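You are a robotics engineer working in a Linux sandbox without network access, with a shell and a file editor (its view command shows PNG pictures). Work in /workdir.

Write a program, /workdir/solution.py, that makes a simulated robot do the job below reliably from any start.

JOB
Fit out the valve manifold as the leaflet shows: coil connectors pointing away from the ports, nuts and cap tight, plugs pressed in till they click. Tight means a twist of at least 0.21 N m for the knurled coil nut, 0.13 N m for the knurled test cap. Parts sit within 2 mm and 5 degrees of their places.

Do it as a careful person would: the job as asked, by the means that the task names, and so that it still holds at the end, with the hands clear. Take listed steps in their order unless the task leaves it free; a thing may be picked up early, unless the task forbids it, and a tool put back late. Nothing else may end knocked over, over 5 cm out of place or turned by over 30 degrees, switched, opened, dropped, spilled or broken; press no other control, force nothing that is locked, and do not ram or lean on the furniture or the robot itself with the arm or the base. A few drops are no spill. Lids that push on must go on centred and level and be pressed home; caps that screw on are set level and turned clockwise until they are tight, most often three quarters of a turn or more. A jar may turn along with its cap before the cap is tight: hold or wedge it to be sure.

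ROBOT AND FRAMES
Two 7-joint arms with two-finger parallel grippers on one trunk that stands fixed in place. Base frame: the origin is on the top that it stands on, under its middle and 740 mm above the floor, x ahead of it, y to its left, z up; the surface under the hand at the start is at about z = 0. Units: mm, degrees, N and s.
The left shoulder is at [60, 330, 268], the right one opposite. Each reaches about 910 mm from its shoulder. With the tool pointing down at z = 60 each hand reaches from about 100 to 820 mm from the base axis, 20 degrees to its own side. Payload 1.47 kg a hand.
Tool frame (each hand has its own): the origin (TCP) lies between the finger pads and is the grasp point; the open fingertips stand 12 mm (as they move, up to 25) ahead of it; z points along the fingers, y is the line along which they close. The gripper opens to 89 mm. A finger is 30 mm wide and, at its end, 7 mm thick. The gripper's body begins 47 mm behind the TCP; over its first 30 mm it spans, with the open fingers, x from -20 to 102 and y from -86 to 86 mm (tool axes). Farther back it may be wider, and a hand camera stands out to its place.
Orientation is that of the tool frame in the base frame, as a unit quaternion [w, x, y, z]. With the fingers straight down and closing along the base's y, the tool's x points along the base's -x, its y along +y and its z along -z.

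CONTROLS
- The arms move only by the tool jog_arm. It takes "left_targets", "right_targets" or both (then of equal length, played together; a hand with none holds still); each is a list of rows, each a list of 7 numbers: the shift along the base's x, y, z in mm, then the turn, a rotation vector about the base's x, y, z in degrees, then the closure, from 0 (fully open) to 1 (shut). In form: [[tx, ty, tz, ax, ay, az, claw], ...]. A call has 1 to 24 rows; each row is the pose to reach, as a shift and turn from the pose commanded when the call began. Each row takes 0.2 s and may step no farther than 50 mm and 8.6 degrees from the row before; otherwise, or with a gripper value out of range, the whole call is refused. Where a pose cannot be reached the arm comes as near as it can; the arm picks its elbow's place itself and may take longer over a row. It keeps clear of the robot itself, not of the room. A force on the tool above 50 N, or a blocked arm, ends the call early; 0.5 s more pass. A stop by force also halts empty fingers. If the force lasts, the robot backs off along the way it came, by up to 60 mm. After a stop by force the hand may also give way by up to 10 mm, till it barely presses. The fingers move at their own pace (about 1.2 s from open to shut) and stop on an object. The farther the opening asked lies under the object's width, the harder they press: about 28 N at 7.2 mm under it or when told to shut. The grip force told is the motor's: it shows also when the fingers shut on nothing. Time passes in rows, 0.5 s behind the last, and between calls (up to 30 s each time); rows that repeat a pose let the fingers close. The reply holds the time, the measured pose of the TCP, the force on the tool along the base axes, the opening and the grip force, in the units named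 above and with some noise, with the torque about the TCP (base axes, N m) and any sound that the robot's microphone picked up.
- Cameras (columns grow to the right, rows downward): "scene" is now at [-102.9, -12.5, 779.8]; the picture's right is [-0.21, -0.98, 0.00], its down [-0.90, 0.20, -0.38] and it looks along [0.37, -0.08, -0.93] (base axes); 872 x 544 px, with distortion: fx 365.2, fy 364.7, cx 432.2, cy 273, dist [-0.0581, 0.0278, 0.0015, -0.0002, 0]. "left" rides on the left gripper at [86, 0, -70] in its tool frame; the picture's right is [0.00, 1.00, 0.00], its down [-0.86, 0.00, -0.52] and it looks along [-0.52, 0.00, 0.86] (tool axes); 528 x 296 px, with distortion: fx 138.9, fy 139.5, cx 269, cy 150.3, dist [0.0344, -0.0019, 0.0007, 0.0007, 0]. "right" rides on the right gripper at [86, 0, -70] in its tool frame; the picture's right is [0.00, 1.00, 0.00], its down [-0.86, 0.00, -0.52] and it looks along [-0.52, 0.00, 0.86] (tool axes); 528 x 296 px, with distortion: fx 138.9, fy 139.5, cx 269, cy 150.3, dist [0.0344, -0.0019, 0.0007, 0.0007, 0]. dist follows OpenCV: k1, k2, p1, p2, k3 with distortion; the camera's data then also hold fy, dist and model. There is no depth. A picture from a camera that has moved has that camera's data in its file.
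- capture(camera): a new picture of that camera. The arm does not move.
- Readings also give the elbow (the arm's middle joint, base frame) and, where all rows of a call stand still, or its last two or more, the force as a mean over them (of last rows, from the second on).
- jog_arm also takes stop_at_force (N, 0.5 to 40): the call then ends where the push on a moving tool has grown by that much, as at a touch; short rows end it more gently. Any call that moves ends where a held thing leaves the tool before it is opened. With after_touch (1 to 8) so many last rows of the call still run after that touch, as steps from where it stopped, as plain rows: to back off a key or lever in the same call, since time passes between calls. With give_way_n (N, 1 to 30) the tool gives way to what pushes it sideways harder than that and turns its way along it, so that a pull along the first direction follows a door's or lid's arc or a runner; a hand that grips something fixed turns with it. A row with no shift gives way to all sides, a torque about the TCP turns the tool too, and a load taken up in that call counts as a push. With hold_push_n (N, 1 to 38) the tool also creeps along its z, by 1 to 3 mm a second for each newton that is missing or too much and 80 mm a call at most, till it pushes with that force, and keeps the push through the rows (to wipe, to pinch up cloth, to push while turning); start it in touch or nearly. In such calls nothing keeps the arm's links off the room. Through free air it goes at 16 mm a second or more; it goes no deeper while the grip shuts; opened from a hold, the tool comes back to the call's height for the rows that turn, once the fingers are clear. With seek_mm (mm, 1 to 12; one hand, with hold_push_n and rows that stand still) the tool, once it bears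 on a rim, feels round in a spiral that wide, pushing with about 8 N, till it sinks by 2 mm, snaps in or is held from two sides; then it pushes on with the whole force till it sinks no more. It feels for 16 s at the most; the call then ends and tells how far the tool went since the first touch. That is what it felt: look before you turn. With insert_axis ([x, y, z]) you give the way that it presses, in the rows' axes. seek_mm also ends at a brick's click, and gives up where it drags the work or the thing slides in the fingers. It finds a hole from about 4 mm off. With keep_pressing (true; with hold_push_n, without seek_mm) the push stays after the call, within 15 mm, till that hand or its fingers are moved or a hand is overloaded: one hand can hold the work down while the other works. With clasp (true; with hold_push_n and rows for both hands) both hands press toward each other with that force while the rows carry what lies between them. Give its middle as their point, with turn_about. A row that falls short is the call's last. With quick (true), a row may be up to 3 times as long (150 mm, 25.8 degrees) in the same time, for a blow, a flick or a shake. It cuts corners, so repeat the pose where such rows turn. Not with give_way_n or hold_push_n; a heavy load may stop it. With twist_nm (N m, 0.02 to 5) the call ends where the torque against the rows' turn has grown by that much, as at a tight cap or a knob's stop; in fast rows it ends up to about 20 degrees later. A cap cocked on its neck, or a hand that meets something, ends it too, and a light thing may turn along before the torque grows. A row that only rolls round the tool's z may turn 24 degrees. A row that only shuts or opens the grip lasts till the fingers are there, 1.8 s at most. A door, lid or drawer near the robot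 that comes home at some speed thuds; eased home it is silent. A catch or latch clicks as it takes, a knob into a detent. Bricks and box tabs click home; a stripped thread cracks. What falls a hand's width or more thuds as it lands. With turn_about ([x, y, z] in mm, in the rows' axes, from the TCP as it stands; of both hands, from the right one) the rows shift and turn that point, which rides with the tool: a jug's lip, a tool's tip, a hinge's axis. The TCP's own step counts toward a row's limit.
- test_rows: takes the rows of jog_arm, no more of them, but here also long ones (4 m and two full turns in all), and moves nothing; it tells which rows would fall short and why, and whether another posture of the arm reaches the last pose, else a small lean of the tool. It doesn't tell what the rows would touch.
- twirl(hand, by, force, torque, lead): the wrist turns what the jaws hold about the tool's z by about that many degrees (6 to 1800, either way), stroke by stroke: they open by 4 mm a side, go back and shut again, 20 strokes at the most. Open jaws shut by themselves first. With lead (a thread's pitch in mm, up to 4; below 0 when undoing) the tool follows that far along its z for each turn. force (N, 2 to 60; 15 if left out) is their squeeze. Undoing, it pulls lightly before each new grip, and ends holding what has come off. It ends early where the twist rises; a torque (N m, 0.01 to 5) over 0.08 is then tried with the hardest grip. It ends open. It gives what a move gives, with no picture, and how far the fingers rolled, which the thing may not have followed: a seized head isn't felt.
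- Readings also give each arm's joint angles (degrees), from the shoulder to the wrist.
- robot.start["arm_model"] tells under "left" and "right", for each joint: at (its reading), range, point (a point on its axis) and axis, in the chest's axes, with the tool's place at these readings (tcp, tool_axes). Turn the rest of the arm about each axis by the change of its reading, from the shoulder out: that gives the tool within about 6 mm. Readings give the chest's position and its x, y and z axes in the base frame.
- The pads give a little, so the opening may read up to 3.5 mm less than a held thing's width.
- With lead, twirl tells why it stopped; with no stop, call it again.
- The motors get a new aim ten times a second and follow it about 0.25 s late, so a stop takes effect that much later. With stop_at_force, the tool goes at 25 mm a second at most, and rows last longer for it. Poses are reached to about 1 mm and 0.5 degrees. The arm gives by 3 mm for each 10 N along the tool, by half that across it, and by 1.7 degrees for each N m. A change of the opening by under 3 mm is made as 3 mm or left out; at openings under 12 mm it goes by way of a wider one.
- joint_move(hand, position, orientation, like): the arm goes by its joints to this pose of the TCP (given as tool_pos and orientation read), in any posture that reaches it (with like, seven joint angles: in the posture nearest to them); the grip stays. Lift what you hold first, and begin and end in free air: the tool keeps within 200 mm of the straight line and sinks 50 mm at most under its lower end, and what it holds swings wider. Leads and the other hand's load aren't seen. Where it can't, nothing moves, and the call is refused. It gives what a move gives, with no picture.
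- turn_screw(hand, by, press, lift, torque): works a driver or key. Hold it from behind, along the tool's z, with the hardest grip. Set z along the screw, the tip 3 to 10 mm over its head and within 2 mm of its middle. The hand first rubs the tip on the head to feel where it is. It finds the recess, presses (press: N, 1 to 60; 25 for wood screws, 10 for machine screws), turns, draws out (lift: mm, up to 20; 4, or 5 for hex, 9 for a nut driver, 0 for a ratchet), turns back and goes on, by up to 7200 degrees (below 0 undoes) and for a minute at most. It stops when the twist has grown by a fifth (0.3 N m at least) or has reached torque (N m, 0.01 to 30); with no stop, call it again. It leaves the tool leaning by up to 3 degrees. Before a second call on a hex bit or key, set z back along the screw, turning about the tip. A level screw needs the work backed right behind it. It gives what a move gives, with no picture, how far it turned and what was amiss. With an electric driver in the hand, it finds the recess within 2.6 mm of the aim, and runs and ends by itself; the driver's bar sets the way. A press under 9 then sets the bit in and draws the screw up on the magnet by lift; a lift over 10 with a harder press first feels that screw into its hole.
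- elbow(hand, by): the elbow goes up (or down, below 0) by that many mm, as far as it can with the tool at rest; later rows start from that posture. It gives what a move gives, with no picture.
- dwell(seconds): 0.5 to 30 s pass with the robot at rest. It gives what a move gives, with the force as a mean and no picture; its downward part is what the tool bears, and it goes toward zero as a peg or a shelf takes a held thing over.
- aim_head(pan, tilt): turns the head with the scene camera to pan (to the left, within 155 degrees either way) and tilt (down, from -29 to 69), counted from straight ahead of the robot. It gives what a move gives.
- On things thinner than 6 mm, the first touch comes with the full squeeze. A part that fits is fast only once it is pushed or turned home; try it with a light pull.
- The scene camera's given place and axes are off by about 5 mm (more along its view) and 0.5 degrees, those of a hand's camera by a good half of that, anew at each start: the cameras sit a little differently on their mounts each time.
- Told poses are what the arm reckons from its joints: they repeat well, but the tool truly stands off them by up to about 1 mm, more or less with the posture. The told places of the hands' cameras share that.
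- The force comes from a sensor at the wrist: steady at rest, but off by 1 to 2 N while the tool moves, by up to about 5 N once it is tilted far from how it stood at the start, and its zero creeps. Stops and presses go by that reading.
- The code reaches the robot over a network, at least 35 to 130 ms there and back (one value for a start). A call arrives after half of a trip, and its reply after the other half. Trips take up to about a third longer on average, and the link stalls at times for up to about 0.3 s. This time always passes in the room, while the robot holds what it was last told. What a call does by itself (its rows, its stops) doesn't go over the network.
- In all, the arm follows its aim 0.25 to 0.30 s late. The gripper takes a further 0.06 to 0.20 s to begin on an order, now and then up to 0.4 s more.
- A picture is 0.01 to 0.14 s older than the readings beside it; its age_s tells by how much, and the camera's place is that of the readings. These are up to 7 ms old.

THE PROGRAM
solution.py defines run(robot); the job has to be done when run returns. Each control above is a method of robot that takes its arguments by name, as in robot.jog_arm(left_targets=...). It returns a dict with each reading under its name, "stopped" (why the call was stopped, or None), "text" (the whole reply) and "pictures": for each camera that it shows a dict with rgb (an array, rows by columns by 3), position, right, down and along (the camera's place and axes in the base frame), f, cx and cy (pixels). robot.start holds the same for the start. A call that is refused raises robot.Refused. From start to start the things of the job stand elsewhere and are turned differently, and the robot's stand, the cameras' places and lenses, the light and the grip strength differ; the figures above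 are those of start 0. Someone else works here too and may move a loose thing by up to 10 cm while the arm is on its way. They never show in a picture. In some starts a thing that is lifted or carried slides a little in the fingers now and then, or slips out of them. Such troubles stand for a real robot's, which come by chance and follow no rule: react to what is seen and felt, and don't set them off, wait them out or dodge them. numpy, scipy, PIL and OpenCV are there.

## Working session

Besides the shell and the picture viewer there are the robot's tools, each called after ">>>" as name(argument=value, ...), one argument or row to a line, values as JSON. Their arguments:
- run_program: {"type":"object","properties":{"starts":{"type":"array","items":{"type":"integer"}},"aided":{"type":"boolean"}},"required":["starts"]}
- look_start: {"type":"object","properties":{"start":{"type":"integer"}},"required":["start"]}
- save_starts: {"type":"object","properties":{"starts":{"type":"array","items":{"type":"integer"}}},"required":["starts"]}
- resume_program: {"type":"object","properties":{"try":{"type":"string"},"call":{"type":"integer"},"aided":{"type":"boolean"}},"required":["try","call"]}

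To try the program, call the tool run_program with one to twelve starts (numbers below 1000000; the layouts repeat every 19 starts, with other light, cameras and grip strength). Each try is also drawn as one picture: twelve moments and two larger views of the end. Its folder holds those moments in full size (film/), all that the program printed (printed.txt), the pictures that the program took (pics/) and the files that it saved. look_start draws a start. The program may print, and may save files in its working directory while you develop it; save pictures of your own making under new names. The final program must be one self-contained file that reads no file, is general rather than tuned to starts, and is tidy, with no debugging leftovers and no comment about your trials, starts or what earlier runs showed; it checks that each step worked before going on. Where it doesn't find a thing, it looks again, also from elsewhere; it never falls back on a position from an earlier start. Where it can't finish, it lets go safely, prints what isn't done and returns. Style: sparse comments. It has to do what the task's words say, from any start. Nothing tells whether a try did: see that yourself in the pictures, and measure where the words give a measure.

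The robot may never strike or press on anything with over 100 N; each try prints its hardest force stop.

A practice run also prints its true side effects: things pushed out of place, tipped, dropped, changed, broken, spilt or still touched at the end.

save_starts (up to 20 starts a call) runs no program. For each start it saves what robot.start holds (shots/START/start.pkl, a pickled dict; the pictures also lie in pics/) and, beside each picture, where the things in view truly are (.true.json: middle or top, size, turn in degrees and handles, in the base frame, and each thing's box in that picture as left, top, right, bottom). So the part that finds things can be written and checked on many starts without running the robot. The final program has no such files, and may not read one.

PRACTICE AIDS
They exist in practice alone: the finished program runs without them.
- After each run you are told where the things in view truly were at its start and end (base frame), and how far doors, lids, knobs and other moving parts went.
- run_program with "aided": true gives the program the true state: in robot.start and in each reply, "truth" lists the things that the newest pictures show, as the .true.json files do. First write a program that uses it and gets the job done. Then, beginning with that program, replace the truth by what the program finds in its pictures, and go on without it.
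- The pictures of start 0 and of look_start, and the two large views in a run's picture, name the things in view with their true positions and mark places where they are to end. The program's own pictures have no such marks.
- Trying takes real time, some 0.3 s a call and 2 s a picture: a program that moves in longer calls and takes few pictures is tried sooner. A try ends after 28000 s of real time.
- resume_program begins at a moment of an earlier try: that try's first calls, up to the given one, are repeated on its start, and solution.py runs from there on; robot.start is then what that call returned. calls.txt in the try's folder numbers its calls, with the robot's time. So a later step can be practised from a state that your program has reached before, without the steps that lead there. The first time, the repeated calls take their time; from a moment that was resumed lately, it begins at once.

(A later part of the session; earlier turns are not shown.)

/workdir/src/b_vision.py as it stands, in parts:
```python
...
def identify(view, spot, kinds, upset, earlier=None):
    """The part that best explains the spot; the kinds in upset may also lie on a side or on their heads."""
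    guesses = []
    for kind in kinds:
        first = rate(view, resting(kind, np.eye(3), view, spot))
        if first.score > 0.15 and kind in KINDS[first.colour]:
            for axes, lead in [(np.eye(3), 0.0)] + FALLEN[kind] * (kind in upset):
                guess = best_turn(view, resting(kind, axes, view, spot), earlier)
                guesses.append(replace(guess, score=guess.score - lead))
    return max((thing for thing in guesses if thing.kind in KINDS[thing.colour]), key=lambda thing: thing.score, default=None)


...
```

```bash
cd /workdir && cat src/d_bench.py
```

```text
@dataclass(frozen=True)
class Handling:
    """Gripped width, fingertip height over the foot, play on letting go, foot height when home and on entering."""
    width: float
    fingertips: float
    play: float
    seat: float
    entry: float
    thread: float = 0.0
    torque: float = 0.0

    @property
    def opening(self):
        return self.width + 16

    @property
    def release(self):
        return self.width + self.play


HANDLING = {
    'coil': Handling(38, 22, 8, 43, 97),
    'nut': Handling(28, 3, 7, 87, 97, thread=7.8, torque=0.21),
    'cap': Handling(22, 3, 7, 51.3, 63, thread=6.2, torque=0.13),
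    'plug': Handling(15, 12.5, 4, 26, DECK),
}
OVER_CONNECTOR = 38.0
LEAFLET_STEPS = [
    *(('coil', colour, stem) for colour, stem in zip(('grey', 'green', 'grey'), STEMS)),
    *(('nut', 'grey', stem) for stem in STEMS),
    ('cap', 'yellow', TEST_POINT),
    *(('plug', colour, port) for colour, port in zip(('red', 'blue', 'yellow', 'yellow'), PORTS)),
]
# Distances that the hand needs from each kind of thing, and that it would like to have.
CLEARANCE = {'leaflet': (0, 40), 'column': (1, 30), 'shoulder': (0, 30), 'mast': (3, 25), 'manifold': (1, 6)}
TILTS = (0, -12, -20, -25, -30, -38, 15, 28)


def hinge(part):
    """The level line about which a fallen part tips toward upright, and the angle to its next rest."""
    up = part.axes[2]
    goal = np.eye(3)[0 if up[2] < -0.5 or (part.kind == 'coil' and abs(up[1]) > 0.5) else 2]
    line = np.cross(goal, up)
    most = 75 if part.kind == 'plug' and part.round else 95
    return part.axes @ line / norm(line), min(np.degrees(np.arccos(goal @ up)), most)


def handling_of(part):
    if part.upright:
        return HANDLING[part.kind]
    return replace(HANDLING[part.kind], width=round(np.ptp(np.vstack(part.hulls()) @ hinge(part)[0])))


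class Bench:
    """What is known of the table, and the ways of looking at it."""

    def __init__(self, robot):
        self.robot = robot
        self.arms = [Arm(robot, 'left'), Arm(robot, 'right')]
        self.furniture = [Thing('mast', np.zeros(3)), *(Thing('column', np.r_[arm.base, 0]) for arm in self.arms)]
        self.manifold = None
        self.loose, self.filled, self.doubted = [], [], []
        self.upset = set()

    @property
    def fixtures(self):
        return self.furniture + [self.manifold]

    @property
    def fitted(self):
        return [self.on_manifold(seat) for seat in self.filled]

    def on_manifold(self, seat):
        return seat.placed(self.manifold.origin, self.manifold.axes)

    def use(self, arm):
        for other in self.arms:
            if other is not arm:
                other.park()

    def view(self, arm=None, screens=None):
        camera = arm.side if arm else 'scene'
        picture = self.robot.capture(camera=camera)['pictures'][camera]
        hulls = [hull for thing in (self.fixtures + self.fitted if screens is None else screens) for hull in thing.hulls()]
        for other in self.arms:
            hulls += [hull for index, hull in enumerate(other.hulls()) if other is not arm or index not in (1, 2)]
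        return View(picture, arm.camera_error if arm else np.zeros(6), hulls)

    def overviews(self, screens=None):
        self.use(None)
        for pan in (0, 45, -45):
            self.robot.aim_head(pan=pan, tilt=64)
            yield self.view(screens=screens)

    def locate_manifold(self):
        yaws = self.manifold.yaw + np.arange(-40, 41, 4) if self.filled else range(0, 360, 4)
        for view in self.overviews(self.furniture):
            manifold = find_manifold(view, yaws)
            if manifold.score > 0.7:
                self.manifold = fit_manifold([view], manifold)[0]
                return view
        raise Failure('the manifold was not found')

    def survey(self):
        leaflet = find_leaflet(self.locate_manifold())
        self.furniture += [leaflet] * bool(leaflet.score > 0.3)
        self.note(self.view())
        self.manifold = max((self.calibrate(arm) for arm in self.arms), key=lambda thing: thing.score)

    def calibrate(self, arm):
        """Learns how the hand camera sits on its mount by looking at the manifold from several sides."""
        for _ in range(2):
            self.use(arm)
            x, y = np.clip(self.manifold.origin[0] + 55, *LANE), self.manifold.origin[1]
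            views = []
            for z, swing in ((TRAVEL_Z, 180), (TRAVEL_Z, 280), (140, 230), (140, 130), (TRAVEL_Z, 80)):
                arm.follow([[x, y, z, swing, 0]] if views else arm.route([x, y, z, swing, 0]))
                views.append(self.view(arm, self.furniture))
            manifold, arm.camera_error = fit_manifold(views, self.manifold, 7, calibrate=True)
            if manifold.score > 60:
                return manifold
            self.locate_manifold()
        raise Failure(f'the {arm.side} hand camera does not see the manifold')

    def track_manifold(self, arm):
        """Measures the manifold anew from where the hand is; it can slide on the table."""
        view = self.view(arm, self.fitted + [arm.load])
        seen = max((fit_manifold([view], self.manifold, reach)[0] for reach in (3, 7)), key=lambda thing: thing.score)
        if seen.score < 40:
            self.locate_manifold()
            raise Mishap('the manifold is not where it was')
        self.manifold = seen

    def plausible(self, part):
        return (-70 < part.centre[0] < 560 and abs(part.centre[1] - self.manifold.origin[1]) < 650
                and all(thing.distance(part.centre) > 6 for thing in self.fixtures))

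    def note(self, view):
        """Brings the list of loose parts up to date with a picture; the closer look counts."""
        fresh = [part for part in find_parts(view, self.upset) if self.plausible(part)]
        for part in fresh:
            if any(norm(part.centre - old.centre) < 20 and part.grain > 0.85 * old.grain for old in self.doubted):
                part.score *= 0.6
        kept = []
        for part in self.loose:
            grain = view.grain(part.centre)
            visible = view.open_at(view.project(part.centre)) and view.covers(part.centre)
            confirmed = not part.upright and any(norm(part.centre - new.centre) < 10 for new in fresh)
            if not visible or grain > max(1.25 * part.grain, 0 if confirmed else 2.0):
                kept.append(part)
        self.loose = kept + [part for part in fresh if all(norm(part.centre - old.centre) > 22 for old in kept)]

    def matching(self, seat, score=0.0):
        return [part for part in self.loose if (part.kind, part.colour) == (seat.kind, seat.colour) and part.score > score]

    def lookouts(self):
        """Takes one new look after another, with the head and with the hands."""
        yield next(self.overviews())
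        for arm in sorted(self.arms, key=lambda arm: norm(arm.base - self.manifold.origin[:2])):
            self.use(arm)
            for x, y, swing in ((150, 690, 180), (330, 480, 180), (380, 150, 240), (230, 0, 180)):
                arm.travel([x, y * arm.sign, 280, 180 + (swing - 180) * arm.sign, 0])
                yield self.view(arm)
        yield from self.overviews()

    def search(self, seat):
        """Lists of loose parts that could go on this seat: known ones, those of further looks, doubtful ones."""
        sure = 0.7 if seat.colour == 'grey' and seat.kind not in self.upset else 0.55
        yield self.matching(seat, sure)
        for view in self.lookouts():
            self.note(view)
            yield self.matching(seat, sure)
        self.upset.add(seat.kind)
        yield self.matching(seat)


@dataclass
class Move:
    cost: float
    arm: Arm = None
    part: Thing = None
    pick: np.ndarray = None
    place: np.ndarray = None
    stroke: float = 0.0
    home: bool = False


def cheapest(moves):
    return min(moves, key=lambda move: move.cost, default=Move(np.inf))


class Planner:
    """Chooses the arm and the hand poses that take a part to its place with the most room to spare."""

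    def __init__(self, bench):
        self.bench = bench
        self.tested = []

    @staticmethod
    def grasps(arm, thing, tilt):
        handling = HANDLING[thing.kind]
        yaws, heights = bearing(thing.origin[:2] - arm.base) + np.linspace(*SWING, 21), np.full(21, handling.fingertips)
        if thing.kind == 'coil':
            yaws, heights = thing.yaw + np.array([0, 180, 90, 270]), np.repeat([handling.fingertips, OVER_CONNECTOR], 2)
        pinch = np.array([-0.15 * tilt, 0, fingertip(handling.width)])
        heights = heights + (15 - abs(pinch[0])) * abs(heading(tilt)[1])
        positions = thing.origin + np.outer(heights, [0, 0, 1]) - tool_axes(yaws, tilt) @ pinch
        return arm.poses(positions, yaws, tilt)

    def costs(self, arm, poses, opening, part):
        span, off_middle = arm.span(poses), np.abs(poses[:, 3] - 180) / (180 - SWING[0])
        costs = (np.maximum(150 - span, 0) / 30) ** 2 + (np.maximum(span - 600, 0) / 30) ** 2 + 0.2 * off_middle ** 4
        costs += 4 * off_middle * np.clip((175 - norm(poses[:, :2] - arm.base)) / 80, 0, 1)
        costs += np.clip(-arm.sign * poses[:, 1] / 80, 0, 1) * np.clip((190 - poses[:, 0]) / 60, 0, 1)
        costs[(span < 100) | (span > 650) | (off_middle > 1.04)] = np.inf
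        for tested_arm, pose, reached in self.tested:
            if tested_arm is arm and not reached:
                costs += np.where(self.alike(poses, pose), np.inf, 0.4 * (norm(poses[:, :3] - pose[:3]) < 25))
        live = np.isfinite(costs)
        if not live.any():
            return costs
        axes = tool_axes(arm.yaw(poses[live]), poses[live, 4])
        points = poses[live, None, :3] + hand_points(opening) @ axes.transpose(0, 2, 1)
        costs[live] += np.where(points[..., 2].min(1) < 0.5, np.inf, 0)
        shoulders = [Thing('shoulder', np.r_[other.base, 0]) for other in self.bench.arms if other is not arm]
        fitted = self.bench.fitted
        for thing in self.bench.fixtures + shoulders + fitted + self.bench.loose:
            least, ample = CLEARANCE.get(thing.kind, (0.5, 4) if thing in fitted else (1.5, 14))
            if thing is part or thing.distance(poses[:, :3]).min() > (350 if thing.kind in CLEARANCE else 180):
                continue
            top = max(hull[:, 2].max() for hull in thing.hulls())
            low = points[:, points[..., 2].min(0) < top + ample]
            gap = thing.distance(low).min(1, initial=np.inf)
            costs[live] += np.where(gap < least, np.inf, 1.5 * np.clip((ample - gap) / (ample - least), 0, 1) ** 2)
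        return costs

    @staticmethod
    def alike(poses, pose):
        apart = np.abs(poses - pose)
        return (norm(apart[..., :3]) < 20) & (apart[..., 3] < 22) & (apart[..., 4] < 4)

    def options(self, thing, part, seated=False):
        """For each arm and tilt: the poses at the thing, their costs, and the stroke that turning is free for."""
        handling, table = HANDLING[thing.kind], {}
        for arm in self.bench.arms:
            for tilt in TILTS:
                poses, stroke = self.grasps(arm, thing, tilt), 0.0
                costs = self.costs(arm, poses, handling.release if seated else handling.opening, part)
                if seated and handling.thread:
                    strokes = np.zeros(len(poses))
                    for i in range(1, len(poses)):
                        free = max(costs[i - 1:i + 1]) < costs.min() + 1.5
                        strokes[i] = free * (strokes[i - 1] + poses[i, 3] - poses[i - 1, 3])
                    stroke = strokes.max()
                    costs = np.where((strokes == stroke) & (stroke > 50), costs.min() + 60 / max(stroke, 1), np.inf)
                if thing.kind == 'coil':
                    costs[2:] += np.inf if seated or abs(tilt) > 15 else 0.5 + 0.04 * abs(tilt)
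                lean = (0.15 if handling.thread else 0.06) if seated else 0.012
                table[arm, tilt] = poses, costs + lean * abs(tilt), stroke
        return table

    @staticmethod
    def pair(part, picks, places):
        moves = []
        for (arm, tilt), (poses, costs, _) in picks.items():
            goals, goal_costs, stroke = places[arm, tilt]
            totals = costs[:, None] + goal_costs + 0.25 * arm.parked
            if part.kind == 'coil':
                totals[~np.eye(4, dtype=bool)] = np.inf
            totals += 0.0003 * np.abs(poses[:, None, 3] - goals[:, 3])
            i, j = np.unravel_index(totals.argmin(), totals.shape)
            moves.append(Move(totals[i, j], arm, part, poses[i], goals[j], stroke))
        return cheapest(moves)

    def spots(self, part):
        """Some free places on the table."""
        grid = np.array([(x, y, 0.0) for x in range(220, 400, 40) for y in range(-480, 481, 30)])
        things = [thing for thing in self.bench.fixtures + self.bench.loose if thing is not part]
        room = np.min([thing.distance(grid + [0, 0, 2]) for thing in things], 0)
        merit = np.minimum(room, 75) - 0.03 * norm(grid - part.origin * [1, 1, 0]) - 0.05 * np.abs(grid[:, 1])
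        spots = []
        for _ in range(3 if part.upright else 5):
            spots.append(grid[merit.argmax()])
            merit[norm(grid - spots[-1]) < 130] = -np.inf
        return np.array(spots)

    def transfer(self, parts, seat):
        """The cheapest move of an upright part to the seat, or to a free spot where it can be gripped anew."""
        places = self.options(seat, None, seated=True)
        picks = {part: self.options(part, part) for part in parts}
        moves = [replace(cheapest(self.pair(part, picks[part], places) for part in parts), home=True)]

        def least(table):
            return min(costs.min() for _, costs, _ in table.values())

        part = min(parts, key=lambda part: least(picks[part]))
        if moves[0].cost > least(picks[part]) + least(places) + 1.1:
            for spot in self.spots(part):
                for yaw in (0,) if part.round else (0, 90, -90):
                    there = self.options(Thing(part.kind, spot, spin(yaw)), part)
                    moves.append(self.pair(part, picks[part], there))
                    moves[-1].cost += 0.8 + self.pair(part, there, places).cost
        return cheapest(moves)

    @staticmethod
    def clasp(arm, part, yaw, tilt, end):
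        """The pose that grips a fallen part as deeply as the table allows at both tilts, and that depth."""
        frames, offsets = (tool_axes(yaw, tilt), tool_axes(yaw, end)), np.linspace(-10, 10, 21)
        turned = part.moved(np.r_[0, 0, 0, (end - tilt) * frames[0][:, 1]])
        heights = part.centre[2] - 2, turned.centre[2] - turned.lowest + 3
        depths = np.min([(height - 15 * abs(axes[2, 0]) - offsets * axes[2, 0]) / -axes[2, 2]
                         for height, axes in zip(heights, frames)], 0).clip(None, 8)
        i = (depths - 0.1 * np.abs(offsets)).argmax()
        position = part.centre - frames[0] @ [offsets[i], 0, fingertip(handling_of(part).width) - depths[i]]
        return arm.poses(position, yaw, tilt), depths[i]

    @staticmethod
    def landings(arm, held, tilt, spots):
        """Poses at this tilt that put the held thing down on the spots."""
        axes = tool_axes(0, tilt)
        height = max(-held.placed(np.zeros(3), axes).lowest, 2 + 15 * abs(axes[2, 0]) - 25 * axes[2, 2])
        yaws = (bearing(spots[:, :2] - arm.base)[:, None] + np.linspace(*SWING, 11)).ravel()
        positions = (np.repeat(spots, 11, 0) - tool_axes(yaws, tilt) @ held.centre) * [1, 1, 0] + [0, 0, height]
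        return arm.poses(positions, yaws, tilt)

    def tumble(self, part):
        """The cheapest move that tips a fallen part toward upright, or takes it to where that can be done."""
        (line, angle), opening, spots = hinge(part), handling_of(part).opening, self.spots(part)
        leans = [(low, low + angle) for low in (-38, -30, -22) if low + angle < 61]
        ways = [(bearing(line) - 90 + turn, leans) for turn in (range(0, 360, 45) if part.round else (0,))]
        ways += [(yaw + 180, [lean[::-1] for lean in leans]) for yaw, _ in ways]
        moves = []
        for arm in self.bench.arms:
            for yaw, leans in ways:
                for tilt, end in [*leans, (0, 0), (-25, -25)]:
                    pick, depth = self.clasp(arm, part, yaw, tilt, end)
                    cost = self.costs(arm, pick[None], opening, part)[0] + (0.15 * (8 - depth) if end != tilt else 4)
                    if cost < cheapest(moves).cost:
                        places = self.landings(arm, part.relative(*arm.frame(pick)), end, spots)
                        totals = cost + self.costs(arm, places, opening, part)
                        if end == tilt:
                            totals += self.costs(arm, places + [0, 0, 8, 0, leans[0][0] - tilt], opening, part)
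                        moves.append(Move(totals.min(), arm, part, pick, places[totals.argmin()]))
        return cheapest(moves)

    def reaches(self, arm, pose, stroke=0.0):
        for tested_arm, tested, reached in self.tested:
            if tested_arm is arm and self.alike(pose, tested):
                return reached
        reached = arm.can_follow([*arm.route(pose), pose - [0, 0, 0, stroke, 0]])
        if not reached and not arm.parked:
            arm.park()
            return self.reaches(arm, pose, stroke)
        self.tested.append((arm, pose, reached))
        return reached

    def plan(self, parts, seat):
        """The next move that brings one of the parts nearer to the seat, or None."""
        upright = [part for part in parts if part.upright]
        for _ in range(24):
            move = self.transfer(upright, seat) if upright else Move(np.inf)
            if np.isinf(move.cost):
                move = cheapest(self.tumble(part) for part in parts if not part.upright)
            if np.isinf(move.cost):
                return None
            self.bench.use(move.arm)
            if self.reaches(move.arm, move.pick) and self.reaches(move.arm, move.place, move.stroke):
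                return move
        return None

    def aside(self, arm):
        """A pose that puts what the hand holds down on a free spot."""
        poses = self.landings(arm, arm.held, arm.pose[4], self.spots(arm.load))
        costs = self.costs(arm, poses, handling_of(arm.load).opening, None)
        return next((pose for pose in poses[costs.argsort()[:8]] if self.reaches(arm, pose)), poses[costs.argmin()])
```

```bash
cd /workdir && cat src/e_job.py; cat x3.py x5.py x4.py
```

```text
class Fitter:
    def __init__(self, robot):
        self.bench = Bench(robot)
        self.planner = Planner(self.bench)
        self.glance = None

    def approach(self, seat):
        """Looks down on a part for the seat and plans its move from what is seen there."""
        move = next(filter(None, (self.planner.plan(parts, seat) for parts in self.bench.search(seat))), None)
        if not move:
            raise Mishap(f'no {seat.kind} was found that a hand can take')
        move.arm.grip(handling_of(move.part).opening)
        move.arm.travel(raised(move.pick, TRAVEL_Z - move.pick[2]))
        self.glance = self.bench.view(move.arm)
        self.bench.note(self.glance)
        near = [part for part in self.bench.matching(seat) if norm(part.centre - move.part.centre) < 25]
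        if not near:
            self.bench.doubted.append(move.part)
        move = self.planner.plan(near, seat)
        if not move:
            raise Mishap('the part is not where it was seen')
        return move

    def examine(self, arm, expected):
        """Measures the part from close by and makes sure that it lies as expected."""
        view = self.bench.view(arm)
        self.bench.loose.remove(expected)
        part = rate(view, fit(view, expected, (5.0, 3.0, 1.5, 1.5)))
        if expected.kind in self.bench.upset:
            other = identify(view, part.centre, KINDS[expected.colour], self.bench.upset, self.glance)
            if other and other.score > rate(view, part, self.glance).score + 0.01 and not other.lies_like(part):
                self.bench.loose.append(other)
                raise Mishap('the part lies otherwise than it seemed')
        if part.score < 0.45 or norm(part.centre - expected.centre) > 6 or part.colour != expected.colour:
            self.bench.doubted.append(expected)
            raise Mishap('the part is not where it was seen')
        return part

    def grasp(self, move):
        arm, handling = move.arm, handling_of(move.part)
        arm.grip(handling.opening)
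        if not arm.travel(raised(move.pick, 45)):
            self.planner.tested.insert(0, (arm, move.pick, False))
            raise Mishap('the hand did not get over the part')
        part = self.examine(arm, move.part)
        pose = self.aim(arm, move.pick, move.part.relative(*arm.frame(move.pick)), part)
        if not arm.follow([raised(pose, 30), pose], stop_at_force=6):
            self.bench.upset.add(part.kind)
            if not arm.state['stopped']:
                self.planner.tested.insert(0, (arm, move.pick, False))
            raise Mishap('the hand did not get down to the part')
        arm.grip(0)
        if not (-3 if part.upright else -9) < arm.width - handling.width < 3:
            if arm.width > 10:
                self.bench.upset.add(part.kind)
            if part.kind == 'plug' and part.upright and arm.width > 20:
                # The fingers met the flange, so the plug stands on its head.
                self.bench.loose.append(replace(part.moved(np.r_[0, 0, 0, 0, 180, 0]), score=1.0, grain=0.0))
            raise Mishap('the fingers did not close on the part')
        held = part.relative(arm.position, arm.axes)
        arm.held = held.moved(np.r_[0, -held.centre[1], 0, 0, 0, 0])

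    @staticmethod
    def aim(arm, pose, held, target):
        """The pose near this one at which the held thing is on the target."""
        yaw = arm.yaw(pose)
        if not target.round:
            yaw += bearing(target.axes @ held.placed(*arm.frame(pose)).axes[0])
        return arm.poses(target.origin - tool_axes(yaw, pose[4]) @ held.origin, yaw, pose[4])

    def check_grip(self, arm):
        if arm.width < 10:
            self.bench.upset.add(arm.held.kind)
            arm.held = None
            raise Mishap('the part slipped out of the fingers')

    def check_carry(self, arm, arrived):
        self.check_grip(arm)
        if not arrived:
            raise Mishap('the hand did not get to its place')

    @staticmethod
    def release(arm, opening):
        arm.grip(opening)
        arm.held = None
        arm.rise()

    def set_down(self, arm, pose):
        self.check_carry(arm, arm.travel(raised(pose, 20)))
        arm.shift([0, 0, -26], stop_at_force=4)
        self.check_grip(arm)
        part = arm.load
        self.release(arm, arm.width + 16)
        self.bench.loose.append(replace(part.moved(np.r_[0, 0, -part.lowest, 0, 0, 0]), score=1.0))
        if abs(pose[4]) > 30:
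            arm.park()

    def install(self, move, seat):
        arm, handling = move.arm, HANDLING[seat.kind]
        lift = handling.entry - handling.seat + 14
        goal = self.aim(arm, move.place, arm.held, self.bench.on_manifold(seat))
        self.check_carry(arm, arm.travel(raised(goal, max(lift, 150 - goal[2]))))
        self.bench.track_manifold(arm)
        target = self.bench.on_manifold(seat)
        goal = self.aim(arm, move.place, arm.held, target)
        self.check_carry(arm, arm.follow([raised(goal, lift)]))
        arm.heard = ''
        arm.follow([raised(goal, lift - 6), raised(goal, -3)], stop_at_force=10 if seat.kind == 'coil' else 6)
        self.check_grip(arm)
        if handling.thread:
            self.start_thread(arm, goal, move.stroke)
            self.tighten(arm, goal, target, move.stroke)
        elif seat.kind == 'plug':
            self.press(arm, goal)
        else:
            self.slide(arm, goal)
        self.release(arm, handling.release)
        self.bench.filled.append(seat)

    def seek(self, arm):
        """Feels around for the opening that the part may have missed."""
        arm.jog([[0, 0, 0, 0, 0, 0, arm.claw]] * 3, hold_push_n=9, seek_mm=4, insert_axis=[0, 0, -1])
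        self.check_grip(arm)

    def slide(self, arm, goal):
        if arm.position[2] > goal[2] + 12:
            self.seek(arm)
            arm.shift([0, 0, goal[2] - 3 - arm.position[2]], stop_at_force=10)
        if arm.position[2] > goal[2] + 12:
            raise Mishap('the coil did not go down over its stem')

    def press(self, arm, goal):
        def clicked():
            return arm.heard.rfind('snap') > arm.heard.rfind('pop')

        if not clicked() and arm.position[2] > goal[2] + 5:
            self.seek(arm)
        for _ in range(12):
            if clicked() or arm.force[2] > 28:
                break
            arm.shift([0, 0, -2], step=1)
        if not clicked():
            raise Mishap('the plug did not click home')

    @staticmethod
    def is_fast(arm):
        """Tries the part with a light pull."""
        height = arm.position[2]
        for _ in range(4):
            arm.shift([0, 0, 2.5 + 0.35 * max(arm.force[2], 0)])
            if arm.position[2] > height + 2 or arm.force[2] < -3:
                break
        fast = arm.position[2] <= height + 2
        arm.shift([0, 0, 0.35 * arm.force[2] if fast else height - arm.position[2]])
        return fast

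    def start_thread(self, arm, goal, stroke):
        """Turns the part under a light push until it holds against a pull."""
        angle = min(stroke, 170)
        for attempt in range(3):
            if attempt:
                arm.shift([0, 0, 8])
                arm.turn(angle, arm.load.origin)
                arm.shift([0, 0, -16], stop_at_force=6)
            if attempt or arm.position[2] > goal[2] + HANDLING[arm.held.kind].thread + 1.3:
                self.seek(arm)
            arm.shift([0, 0, -1.8])
            arm.turn(-angle, arm.load.origin)
            self.check_grip(arm)
            if self.is_fast(arm):
                return
        self.bench.upset.add(arm.held.kind)
        raise Mishap('the thread did not catch')

    def tighten(self, arm, goal, target, stroke):
        """Screws the part down stroke by stroke, then slowly to well over its least torque."""
        handling, leaning = HANDLING[target.kind], abs(goal[4]) > 1
        stroke = min(stroke, 170) if leaning else stroke
        target = Thing(target.kind, np.r_[arm.load.origin[:2], target.origin[2]])
        held, arm.held = target.relative(*arm.frame(self.planner.grasps(arm, target, goal[4])[0])), None
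        snug, reserve = False, 0.085
        for _ in range(50):
            pivot = target.origin if leaning else None
            arm.opening = handling.release
            arm.turn(min(goal[3] - arm.pose[3], 50 if snug else 360), pivot)
            arm.grip(0, 0.8 * (raised(self.aim(arm, arm.pose, held, target), 1.5)[:3] - arm.position))
            if abs(arm.width - handling.width) > 5:
                break
            centre = arm.position + arm.axes @ held.origin
            if not snug:
                snug = bool(arm.turn(-stroke, pivot, twist_nm=0.08))
            elif arm.turn(-50, pivot, step=2.5, twist_nm=handling.torque + reserve):
                return
            else:
                # Either it was not snug yet or the pads slip at that torque.
                snug, reserve = False, max(0.7 * reserve, 0.02)
            target.origin[:2] += 0.5 * ((centre + arm.position + arm.axes @ held.origin) / 2 - target.origin)[:2]
        raise Failure(f'the {target.kind} did not get tight')

    def free_hands(self):
        """Takes the hands up out of the work and puts down what they hold."""
        for arm in self.bench.arms:
            if arm.held and arm.position[2] < TRAVEL_Z - 5 and arm.shift([0, 0, 15], stop_at_force=25):
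                arm.held = None
            if not arm.held:
                arm.grip(max(arm.opening, arm.width + 6 * (arm.opening == 0)))
            arm.rise()
        for arm in self.bench.arms:
            if arm.held:
                try:
                    self.set_down(arm, self.planner.aside(arm))
                except Mishap:
                    if arm.held:
                        arm.shift([0, 0, -arm.load.lowest - 5], stop_at_force=4)
                        self.release(arm, arm.width + 16)

    def fit(self, kind, colour, place):
        seat, trouble = Thing(kind, np.r_[place, HANDLING[kind].seat], colour=colour), f'the {kind} did not come upright'
        for _ in range(16):
            try:
                move = self.approach(self.bench.on_manifold(seat))
                self.grasp(move)
                if move.home:
                    return self.install(move, seat)
                self.set_down(move.arm, move.place)
            except Mishap as mishap:
                trouble = mishap
                self.recover()
        raise Failure(trouble)

    def recover(self):
        self.free_hands()
        for arm in self.bench.arms:
            if not arm.parked:
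                self.bench.note(self.bench.view(arm))


def run(robot):
    fitter, steps = Fitter(robot), list(LEAFLET_STEPS)
    try:
        fitter.bench.survey()
        while steps:
            fitter.fit(*steps[0])
            steps.pop(0)
    except (Failure, robot.Refused) as failure:
        fitter.free_hands()
        print(f'Stopped: {failure}. Not done:', ', '.join(f'{colour} {kind}' for kind, colour, _ in steps))
    fitter.bench.use(None)

def _look(F, arm, part):
    for z, dy in ((175, 0), (75, 0), (75, 90)):
        yaw = bearing(part.centre[:2] - arm.base) + 150 + dy
        arm.travel(arm.poses(np.r_[part.centre[:2], z], yaw, 0)); v = F.bench.view(arm)
        if z == 75: part = fit(v, part)
    arm.rise()
    return part

def _tip(F, part, line, angle):
    global hinge, handling_of
    oh, oo = hinge, handling_of
    own = part.axes.T @ line
    hinge = lambda p: (p.axes @ own, angle)
    handling_of = lambda p: replace(HANDLING[p.kind], width=round(np.ptp(np.vstack(p.hulls()) @ (p.axes @ own))))
    try:
        for _ in range(10):
            m = F.planner.tumble(part); F.bench.use(m.arm)
            if F.planner.reaches(m.arm, m.pick) and F.planner.reaches(m.arm, m.place): break
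        F.grasp(m); F.set_down(m.arm, m.place)
    finally: hinge, handling_of = oh, oo
    p = F.bench.loose.pop(); p = replace(_look(F, m.arm, p), colour=p.colour, score=1.0); F.bench.loose.append(p)
    return p if m.pick[4] != m.place[4] else _tip(F, p, p.axes @ own, angle)

def _stage(F, kind):
    B = F.bench
    part = min((p for p in B.loose if p.kind == kind and p.score > .6), key=lambda p: abs(p.centre[0] - 330) + .2 * abs(p.centre[1]) - min(100, min(t.distance(p.centre) for t in B.fixtures + B.loose if t is not p)))
    others = [p.centre for p in B.loose if p is not part]
    B.matching = lambda seat, score=0.0: [p for p in Bench.matching(B, seat, score) if all(norm(p.centre - o) > 15 for o in others)]
    seat = B.on_manifold(Thing(kind, np.r_[STEMS[1] if kind in ('coil', 'nut') else TEST_POINT, HANDLING[kind].seat], colour=part.colour))
    return seat

def _right(F, seat):
    F.bench.upset.add(seat.kind)
    for _ in range(12):
        try:
            m = F.approach(seat)
            if m.part.upright:
                m.arm.travel(raised(m.pick, 45)); p = F.examine(m.arm, m.part); F.bench.loose.append(p); m.arm.rise()
                print('STANDS', p.kind); return p
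            F.grasp(m); F.set_down(m.arm, m.place)
        except Mishap: F.recover()
    raise Failure('not righted')

_job = run
def run(robot):
    exp = EXPERIMENTS.get(robot.start['head pan, tilt'][0])
    if not exp: return _job(robot)
    F = Fitter(robot); F.bench.survey(); rng = np.random.default_rng(int(abs(robot.start['head pan, tilt'][0]) * 10))
    for kind, how in exp:
        print('EXPERIMENT', kind, how)
        seat = _stage(F, kind)
        try:
            if how == 'drop':
                m = F.approach(seat); F.grasp(m); a = m.arm
                pose = F.planner.aside(a); a.travel(np.r_[pose[:2], rng.uniform(110, 175), pose[3:]])
                a.opening = a.width + 10
                a.jog([[0, 8 * i * rng.choice([-1, 1]) * 0 + 10 * i, 0, 0, 0, 0, a.claw] for i in range(1, 4)]); a.held = None
                F.bench.upset.add(kind); F.recover()
            else:
                F.bench.upset.clear(); p = F.approach(seat).part
                for i in range(how):
                    p = _tip(F, p, np.cross([0, 0, 1], p.axes[:, 2]) / norm(p.axes[:2, 2]) if i else -p.axes[:, 1], 72 if i and kind == 'plug' else 90)
                    if kind == 'plug' and i == 0: p = replace(p.moved(np.r_[0, 0, 0, 18 * np.cross([0, 0, 1], p.axes[:, 2])]), score=1.0); p = p.moved(np.r_[0, 0, -p.lowest, 0, 0, 0]); F.bench.loose[-1] = p
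                F.bench.upset.add(kind)
            _right(F, seat)
        except (Mishap, Failure) as e:
            print('EXPERIMENT FAILED', e); F.free_hands()
    F.bench.use(None)
EXPERIMENTS = {-12.4: [('coil', 2), ('coil', 1)], 3.7: [('plug', 2), ('plug', 2), ('plug', 1)]}

_grasp, _chaos = Fitter.grasp, {}
def _slipping(self, move):
    _grasp(self, move)
    start = self.bench.robot.start; pan = start['head pan, tilt'][0]
    rng = _chaos.setdefault('rng', np.random.default_rng(int(abs(pan) * 10) + SEED))
    if pan in CALM or rng.random() > CHANCE or _chaos.get('n', 0) >= MOST: return
    _chaos['n'] = _chaos.get('n', 0) + 1
    arm = move.arm; poses = arm.sample(arm.route(raised(move.place, 150 - move.place[2])))
    k = min(int(rng.choice([2, 2, 3, 4, 5, 7, 9, 11])), len(poses) - 3)
    rows = arm.rows(poses[:k + 3], arm.position, arm.axes); rows[k:, 6] = 1 - (arm.width + 8) / 87.8
    print('EXP slip row', k); arm.jog(rows); arm.opening = 5; arm.grip(0); self.check_grip(arm)
Fitter.grasp = _slipping
SEED, CHANCE, MOST, CALM = 0, 0.25, 4, (-12.4, 3.7, -5.8, 2.5, 7.6)

import re
def _probe(arm, way):
    poses = arm.sample(way)
    keep = np.unique(np.r_[np.linspace(0, len(poses) - 1, 18).round().astype(int), np.arange(len(poses) - 6, len(poses))])
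    rows = arm.rows(poses, arm.position, arm.axes)[keep]
    t = arm.robot.test_rows(**{f'{arm.side}_targets': rows.tolist()})['text']
    if 'fall short' not in t: return '    ok    '
    first = int(re.search(r'row (\d+)', t).group(1)); m = re.search(r'short by ([\d.]+)', t)
    return '%2d%s%3d%s%s ' % (len(rows) - first, 'b' if 'body' in t else 'o' if 'other arm' in t else 'j', float(m.group(1)) if m else -1, 'P' if 'another posture' in t else ' ', 'L' if str(len(rows)) in t.split('(')[0] else ' ') + ' '

def run(robot):
    F = Fitter(robot); B = F.bench; B.use(None)
    nut = Thing('nut', np.array([129., -267, 0]))
    for arm, tilts in ((B.arms[1], (-12, -16, -20, -25, -30, -38, -46)), (B.arms[0], (0, 15, 28, 40))):
        for mode in ('vertical', 'slant'):
            for tilt in tilts:
                out = []
                for pose in Planner.grasps(arm, nut, tilt)[::2]:
                    if mode == 'vertical': way = arm.route(pose)
                    else:
                        out_dir = np.r_[heading(bearing(pose[:2] - B.arms[1].base)) * 70, 0, 0, 0]
                        way = [*arm.route(raised(pose, 45) + out_dir), raised(pose, 45), pose]
                    out.append(_probe(arm, way))
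                log('MAP', arm.side, mode[:5], '%4d' % tilt, ''.join(out))
```

```bash
cd /workdir && sed -i 's/first.score > 0.15 and/first.score > 0 and/' src/b_vision.py && ./build.sh final && cat rv.py fall.py ev.sh sh.sh t26.py t22.py; ls runs | tr '\n' ' '
```

```text
1387 solution.py
from tv import *
import re
def armpose(l,cam):
    return np.array(l[cam+'_tool_pos']),Rot.from_quat(np.roll(l[cam+'_orientation'],-1)).as_matrix()
def hview(l,err,things=()):
    cam=list(l['pictures'])[0]; p,R=armpose(l,cam); hs=hand_solids(l[cam+'_width'])
    return View(l['pictures'][cam],err[cam],[p+h@R.T for h in hs[:1]+hs[3:]]+[h for t in things for h in t.hulls()])
def calib(L):
    k=next(i for i,l in enumerate(L) if "scene" not in l["pictures"])
    v=mkview(L[0],'scene'); m0=fit_manifold([v],find_manifold(v,range(0,360,4)))[0]; err={}; Z={'left':np.zeros(6),'right':np.zeros(6)}
    for cam,ls in (('left',L[k:k+5]),('right',L[k+5:k+10])):
        m,err[cam]=fit_manifold([hview(l,Z) for l in ls],m0,7,True)
    return m,err
def near_things(l,man):
    cam=list(l['pictures'])[0]
    return [t for t in truth_things(l['truth']) if t.origin[2]>10]
from rv import *
def fallen_samples(run):
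    L=load('runs/'+run); man,err=calib(L); out=[]
    for i,l in enumerate(L):
        cam=list(l['pictures'])[0]
        if cam=='scene' or i<12: continue
        p,R=armpose(l,cam)
        for t in l.get('truth',[]):
            if t['name'] in NAME and t['centre'][2]<30 and norm(p[:2]-t['centre'][:2])<35 and l[cam+'_width']>25 and p[2]-t['centre'][2]>50: out.append((run,i,t,l,err))
    return out
def crop(l,err,c,size=34,k=150):
    v=hview(l,err); u=v.project(np.array(c)); h=max(size/v.grain(np.array(c)),8)
    M=np.array([[2*h/k,0,u[0]-h],[0,2*h/k,u[1]-h]]); return cv2.warpAffine(bgr(l),M,(k,k),flags=cv2.INTER_CUBIC|cv2.WARP_INVERSE_MAP)
if __name__=='__main__':
    S=[]
    for r in glob.glob('runs/020*')+['runs/019_start10']: S+=fallen_samples(r[5:])
    pickle.dump(S,open('v/samples.pkl','wb'))
    from collections import Counter
    print(Counter((s[0],NAME[s[2]['name']],s[2]['tilt']) for s in S if s[2]['tilt']>5))
#!/bin/bash
grep -E '^>> (move|hover|MISHAP|STANDS|EXP|touch)|truth.*tilt [1-9]|left the tool|thud' runs/$1/out.txt | sed -E 's/(knurled|solenoid|port|coil|test) (coil |test )?(nut|cap|plug|coil)/\3/; s/rel \[[^]]*\]//; s/ q \[[^]]*\]//; s/ +/ /g; s/\. / /g; s/\.0\b//g; s/\[ /[/g; s/>> //; s/; the commanded.*//' | uniq | cut -c1-${2:-120}
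#!/bin/bash
# sh.sh run pattern before after
grep -E -B$3 -A$4 -- "$2" runs/$1/out.txt | sed -E 's/ q \[[^]]*\]//; s/stopped in row ([0-9]+) \((left|right) hand\): the (force|torque).*/STOP\1 \3/; s/ tilt -?0\.[0-9]//; s/ jog//; s/, / /g; s/(knurled|solenoid|port) //' | cut -c1-${5:-150}
from fall import *
r=sys.argv[1]; L=load('runs/'+r); man,err=calib(L)
for i in map(int,sys.argv[3:]):
    l=L[i]; v=hview(l,err); cam=list(l['pictures'])[0]; p=armpose(l,cam)[0]; kind=sys.argv[2]
    for spot,ks in blobs(v):
        if norm(spot[:2]-p[:2])<70:
            print(i,spot,ks)
            if kind in ks:
                f=rate(v,resting(kind,np.eye(3),v,spot)); g=best_turn(v,resting(kind,np.eye(3),v,spot),None)
                print('   first %.2f %s best %.2f %s'%(f.score,f.colour,g.score,g.colour),g.centre,appraise(v,f)[1],appraise(v,g)[1])
from fall import *
import multiprocessing as mp
S=pickle.load(open('v/samples.pkl','rb'))
def z(s): return armpose(s[3],list(s[3]['pictures'])[0])[0][2]
def one(i):
    run,k,t,l,err=S[i]; v=hview(l,err); kind=NAME[t['name']]; spot=np.array(t['centre'],float)+[1,-1,0]
    e=None; r=spot-v.origin; g=v.origin+r*(10-v.origin[2])/r[2]
    B=[b for b,ks in blobs(v) if kind in ks and norm(b-g)<25]
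    if not B: print('no blob',run,k,kind,t['tilt'],z(S[i])); return None
    spot=min(B,key=lambda b:norm(b-g))
    if z(S[i])<130:
        p=[s for s in S if s[0]==run and s[1]==k-1 and s[2]['centre']==t['centre'] and z(s)>130]
        if not p: return None
        e=hview(p[0][3],p[0][4])
    res=[]
    for axes,lead in [(np.eye(3),0)]+FALLEN[kind]:
        res.append(best_turn(v,resting(kind,axes,v,spot),e).score-lead)
    return kind,int(round(t['tilt']/10)*10),'near' if e else 'far',res
if __name__=='__main__':
    idx=[i for i,s in enumerate(S) if NAME[s[2]['name']] in sys.argv[1:] and (s[2]['tilt']>10 or s[2]['name'][-3:]=='cap' or i%3==0)]
    R=[r for r in mp.Pool(2).map(one,idx) if r]
    for key in sorted({r[:3] for r in R}):
        A=np.array([r[3] for r in R if r[:3]==key]); n=A.shape[1]
        true=[0] if key[1]==0 else [n-1] if key[1]==180 else [2] if key==('plug',70,key[2]) else [2,3] if key[0]=='coil' else [1]
        T=A[:,true].max(1); O=np.delete(A,true,1).max(1)
        print(*key,len(A),'best %.2f..%.2f'%(T.min(),T.max()),'wins',np.bincount(A.argmax(1),minlength=n),'margins',*np.sort(np.round(100*(T-O)).astype(int))[:9])
002_start6 003_start0 004_start0 005_start0 006_start0 007_start0 008_start0 009_start0 010_start0 011_start0 012_start0 013_start6 014_start6 015_start6 016_start11 016_start14 016_start6 016_start7 017_start5 018_start0 018_start7 019_start1 019_start10 019_start13 019_start14 019_start16 019_start2 019_start4 019_start6 020_start0 020_start10 020_start12 020_start14 020_start15 020_start17 020_start18 020_start2 020_start3 020_start4 020_start5 020_start9 021_start14 022_start0 022_start10 022_start11 022_start12 022_start13 022_start14 022_start15 022_start18 022_start2 022_start4 022_start6 022_start8 
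```

```bash
cd /workdir && ./ev.sh 022_start0 170 | head -60; ls runs/022_start0 runs/022_start0/pics | head -60 | tr '\n' ' '
```

```text
EXPERIMENT coil 2
move coil grey left 4.01 [298.4 122 36.6 147.6 -25 ] [383.3 294 36.6 125 -25 ] 0 False 
hover coil grey 0.55 [295.6 128.6 22 ] up=[0 0 1.] yaw -254 [-0.9 0.1 0 ]
move coil grey left 0 [372.9 309.6 32.1 124.7 52 ] [389.8 299.1 31.8 180 -38 ] 0 False 
hover coil grey 0.82 [379.5 298.7 22.2] up=[-0 -0 1.] yaw -243 [0.1 -0 0 ]
#66 jog l t139 [387.6, 300.1, 175.2] yaw 168 tilt -23.1 F [0.8, -1.4, 0.2] Mz -0.08 w 0 thud stopped in row 5 (left hand): the held thing left the tool
MISHAP the part slipped out of the fingers
EXPERIMENT FAILED the part slipped out of the fingers
EXPERIMENT coil 1
MISHAP the part is not where it was seen
EXPERIMENT FAILED the part is not where it was seen
runs/022_start0: calls.txt film film.png log.pkz out.txt pics printed.txt solution.py  runs/022_start0/pics: 000_left.json 000_left.png 000_right.json 000_right.png 000_scene.json 000_scene.png 008_scene.json 008_scene.png 009_scene.json 009_scene.png 013_left.json 013_left.png 016_left.json 016_left.png 018_left.json 018_left.png 021_left.json 021_left.png 023_left.json 023_left.png 029_right.json 029_right.png 031_right.json 031_right.png 034_right.json 034_right.png 036_right.json 036_right.png 039_right.json 039_right.png 046_right.json 046_right.png 057_left.json 057_left.png 067_left.json 067_left.png 069_left.json 069_left.png 072_left.json 072_left.png 079_left.json 079_left.png 093_right.json 093_right.png 
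```

```bash
cd /workdir && ./sh.sh 022_start0 'left the tool' 16 12 200
```

```text
   truth coil [376.0 306.0 22.0] rel [ -3.6   7.2 -53.1] yaw 29.0 tilt 0 [0.0 44.0]
#55 l t121 [380.1 298.9 75.0] yaw -125.3 F [0.2 0.3 -0.7] Mz 0.0 w 53.5    
#56 capture left pic 16
   truth coil [376.0 306.0 22.0] rel [ -4.1   7.1 -53. ] yaw 29.0 tilt 0 [0.0 44.0]
#57 l t122 [379.2 299.0 174.2] yaw -125.4 F [-0.32 0.05 -0.18] Mz -0.01 w 53.5    
#58 test l every row is in reach
#59 test l every row is in reach
>> move coil grey left 0.0 [372.9 309.6  32.1 124.7  52. ] [389.8 299.1  31.8 180.  -38. ] 0.0 False 
#60 l t126 [375.2 306.8 174.9] yaw 149.6 tilt 21.0 F [0.5 1.2 -0.7] Mz -0.07 w 53.5    
#61 l t130 [373.8 309.8 77.1] yaw 120.8 tilt 51.8 F [1.0 2.6 0.6] Mz -0.26 w 53.5    
#62 capture left pic 17
   truth coil [376.0 306.0 22.0] rel [  2.2  -3.8 -55.1] yaw 29.0 tilt 0 [0.0 44.0]
>> hover coil grey 0.82 [379.5 298.7  22.2] up=[-0. -0.  1.] yaw -243 [ 0.1 -0.   0. ]
#63 l t132 [373.3 309.8 32.3] yaw 117.8 tilt 52.1 F [0.4 2.6 0.6] Mz -0.19 w 53.5 {'stop_at_force': 6}   
#64 l t134 [373.3 309.8 32.4] yaw 117.8 tilt 52.1 F [0.75 2.66 0.56] Mz -0.18 w 38.0    
#65 l t137 [381.3 305.4 175.0] yaw 143.6 tilt 1.9 F [-0.1 0.3 -2.7] Mz -0.01 w 38.0    
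#66 l t139 [387.6 300.1 175.2] yaw 168.0 tilt -23.1 F [0.8 -1.4 0.2] Mz -0.08 w 0.0  thud stopped in row 5 (left hand): the held thing left the tool; the commanded pose is now the measured o 
>> MISHAP the part slipped out of the fingers
>> EXPERIMENT FAILED the part slipped out of the fingers
#67 l t140 [387.6 300.2 174.9] yaw 168.0 tilt -23.1 F [0.58 -1.02 0.1] Mz -0.06 w 5.9    
#68 r t141 [320.4 -639.3 249.8] yaw 130.1 F [0.2 -0.21 0.24] Mz 0.0 w 54.1    
>> EXPERIMENT coil 1
#69 l t144 [319.3 640.2 250.6] yaw -129.9 F [0.0 -0.2 -0.4] Mz -0.01 w 5.9    
#70 test r every row is in reach
#71 r t146 [320.4 -639.2 249.8] yaw 130.1 F [0.17 -0.12 0.27] Mz -0.01 w 54.1    
#72 r t149 [320.0 -163.4 209.0] yaw -160.4 F [0.1 -0.1 0.2] Mz 0.0 w 54.1    
#73 r t152 [283.9 232.0 174.9] yaw -135.4 F [0.3 -0.4 0.1] Mz 0.0 w 54.1    
#74 capture right pic 18
   truth coil [291.0 238.0 22.0] rel [   7.1    6.  -152.9] yaw -46.0 tilt 0 [0.0 44.0]
```

View /workdir/runs/022_start0/film.png

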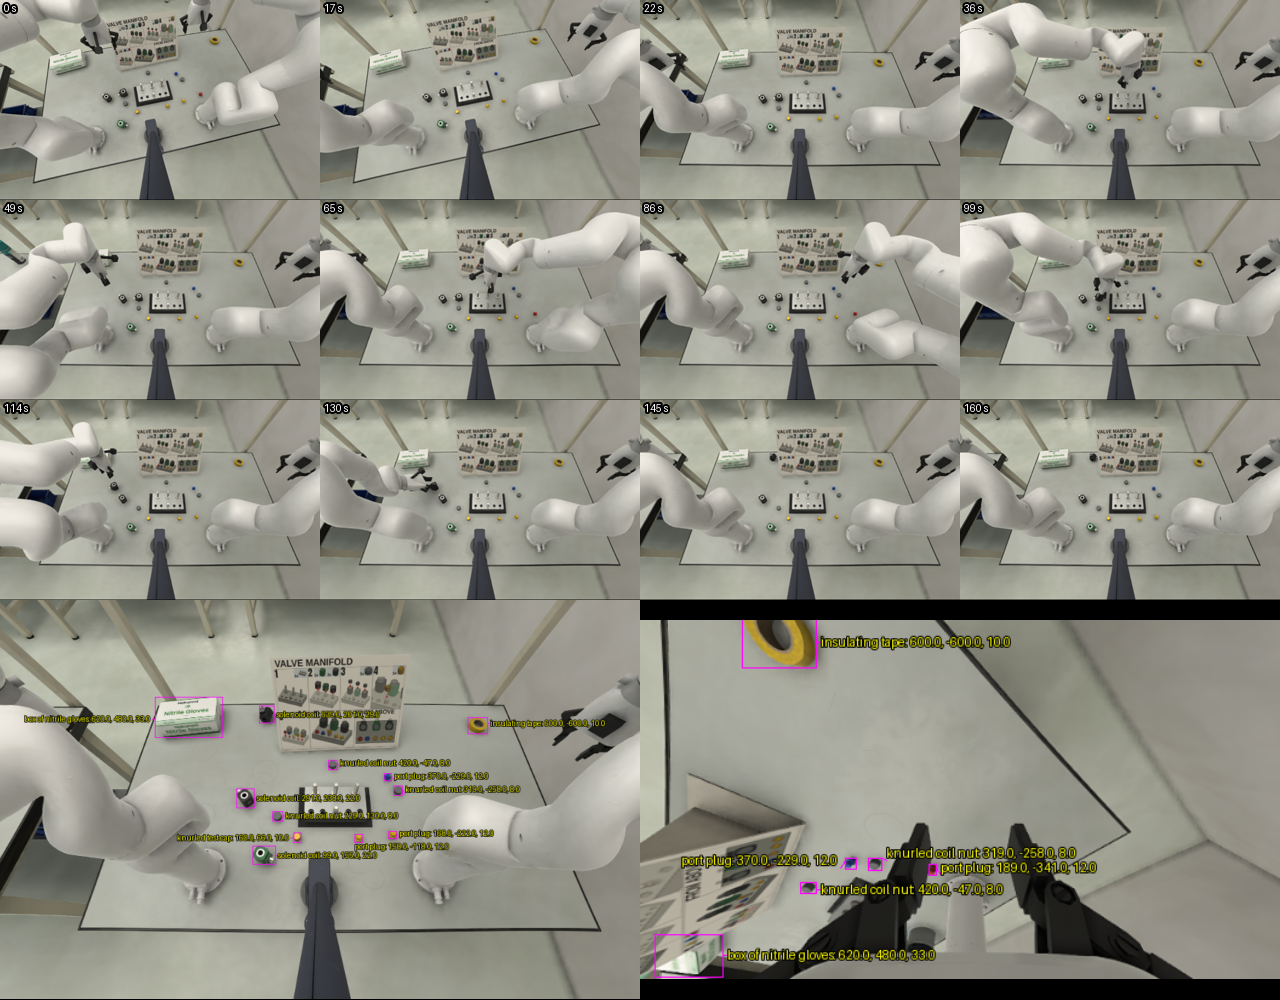

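```bash
cd /workdir && ./ev.sh 022_start18 130 | head -90
```

```text
move coil grey right 0.11 [352.4 -4.4 46.1 210.8 0 ] [292.2 212.1 89.1 293.2 0 ] 0 True 
hover coil grey 0.76 [352.6 -4.8 22 ] up=[0 0 1.] yaw -101 [0.2 -0.4 0 ]
EXP slip row 2
MISHAP the part slipped out of the fingers
MISHAP the part is not where it was seen
 truth coil [470, -112, 19] yaw 141 tilt 90 [0, 38]
MISHAP the part is not where it was seen
 truth coil [470, -112, 19] yaw 141 tilt 90 [0, 38]
MISHAP the part is not where it was seen
 truth coil [470, -112, 19] yaw 141 tilt 90 [0, 38]
move coil grey right 0.48 [458.1 -117.7 28.5 196.8 52 ] [389.3 -268.3 31.1 180 -38 ] 0 False up=[0 1 0.] yaw -135
 truth coil [470, -112, 19] yaw 141 tilt 90 [0, 38]
MISHAP the part lies otherwise than it seemed
 truth coil [470, -112, 19] yaw 141 tilt 90 [0, 38]
MISHAP the part is not where it was seen
move coil grey left 0.37 [90.9 117.5 46.1 181.7 0 ] [292.2 212.1 89.1 207 0 ] 0 True 
hover coil grey 0.80 [90.5 117.4 22 ] up=[0 0 1.] yaw -77 [-0.4 -0.1 0 ]
EXP slip row 5
#160 jog l t441 [232.7, 117.1, 174.2] yaw 134.5 tilt -0.1 F [-0.4, -0.5, 1] Mz 0 w 46.9 thud 
MISHAP the part slipped out of the fingers
 truth coil [48, 117, 29] yaw -86 tilt 90 [0, 57]
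move coil grey left 0.66 [47.6 116.5 46.1 280.7 0 ] [292.2 212.1 89.1 207 0 ] 0 True 
 truth coil [48, 117, 29] yaw -86 tilt 90 [0, 57]
MISHAP the part lies otherwise than it seemed
 truth coil [48, 117, 29] yaw -86 tilt 90 [0, 57]
move coil grey left 0.08 [61 118.7 28.9 94.4 52 ] [228.6 424.8 34.7 180 -38 ] 0 False up=[1 0 0.] yaw -175
 truth coil [48, 117, 29] yaw -86 tilt 90 [0, 57]
hover coil grey 0.72 [49.2 118.1 19 ] up=[1 0 0.] yaw -175 [0.8 0.4 0 ]
 truth coil [228, 425, 22] yaw 119 tilt 180 [0, 44]
move coil grey left 4 [229.4 425.9 36.6 177.7 -25 ] [384.9 424.7 36.6 207.5 -25 ] 0 False up=[-0 0 -1.] yaw 27
 truth coil [228, 425, 22] yaw 119 tilt 180 [0, 44]
MISHAP the part lies otherwise than it seemed
 truth coil [228, 425, 22] yaw 119 tilt 180 [0, 44]
move coil grey left 4 [225.1 420.1 32.9 169.4 -25 ] [384.7 424.5 32.9 207.5 -25 ] 0 False up=[0 1 0.] yaw -162
 truth coil [228, 425, 22] yaw 119 tilt 180 [0, 44]
MISHAP the part lies otherwise than it seemed
 truth coil [228, 425, 22] yaw 119 tilt 180 [0, 44]
move coil grey left 0.02 [218 420 32.3 160.3 -30 ] [333.9 -198.1 27.5 180 60 ] 0 False up=[0 -1 0.] yaw 10
 truth coil [228, 425, 22] yaw 119 tilt 180 [0, 44]
hover coil grey 0.77 [209.6 419.9 19 ] up=[0 -1 0.] yaw 18 [-0.9 1.3 0 ]
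EXP slip row 2
MISHAP the part slipped out of the fingers
 truth coil [235, 428, 18] yaw 59 tilt 90 [-9, 44]
move coil grey left 0.35 [237 429.7 31.1 208.5 -38 ] [256.3 -288.4 29.2 180 52 ] 0 False up=[0 -1 0.] yaw 58
 truth coil [235, 428, 18] yaw 59 tilt 90 [-9, 44]
hover coil grey 0.83 [229.6 418 19 ] up=[0 -1 0.] yaw 58 [-2.4 -3.6 0 ]
EXP slip row 7
#234 jog l t622 [319.9, 371.4, 175.1] yaw -144.1 tilt -25.3 F [-0.4, -0.7, 0.7] Mz -0.01 w 52.8 thud 
MISHAP the part slipped out of the fingers
MISHAP no coil was found that a hand can take
 truth coil [288, 376, 29] yaw -141 tilt 90 [0, 57]
MISHAP the part is not where it was seen
 truth coil [288, 376, 29] yaw -141 tilt 90 [0, 57]
MISHAP no coil was found that a hand can take
```

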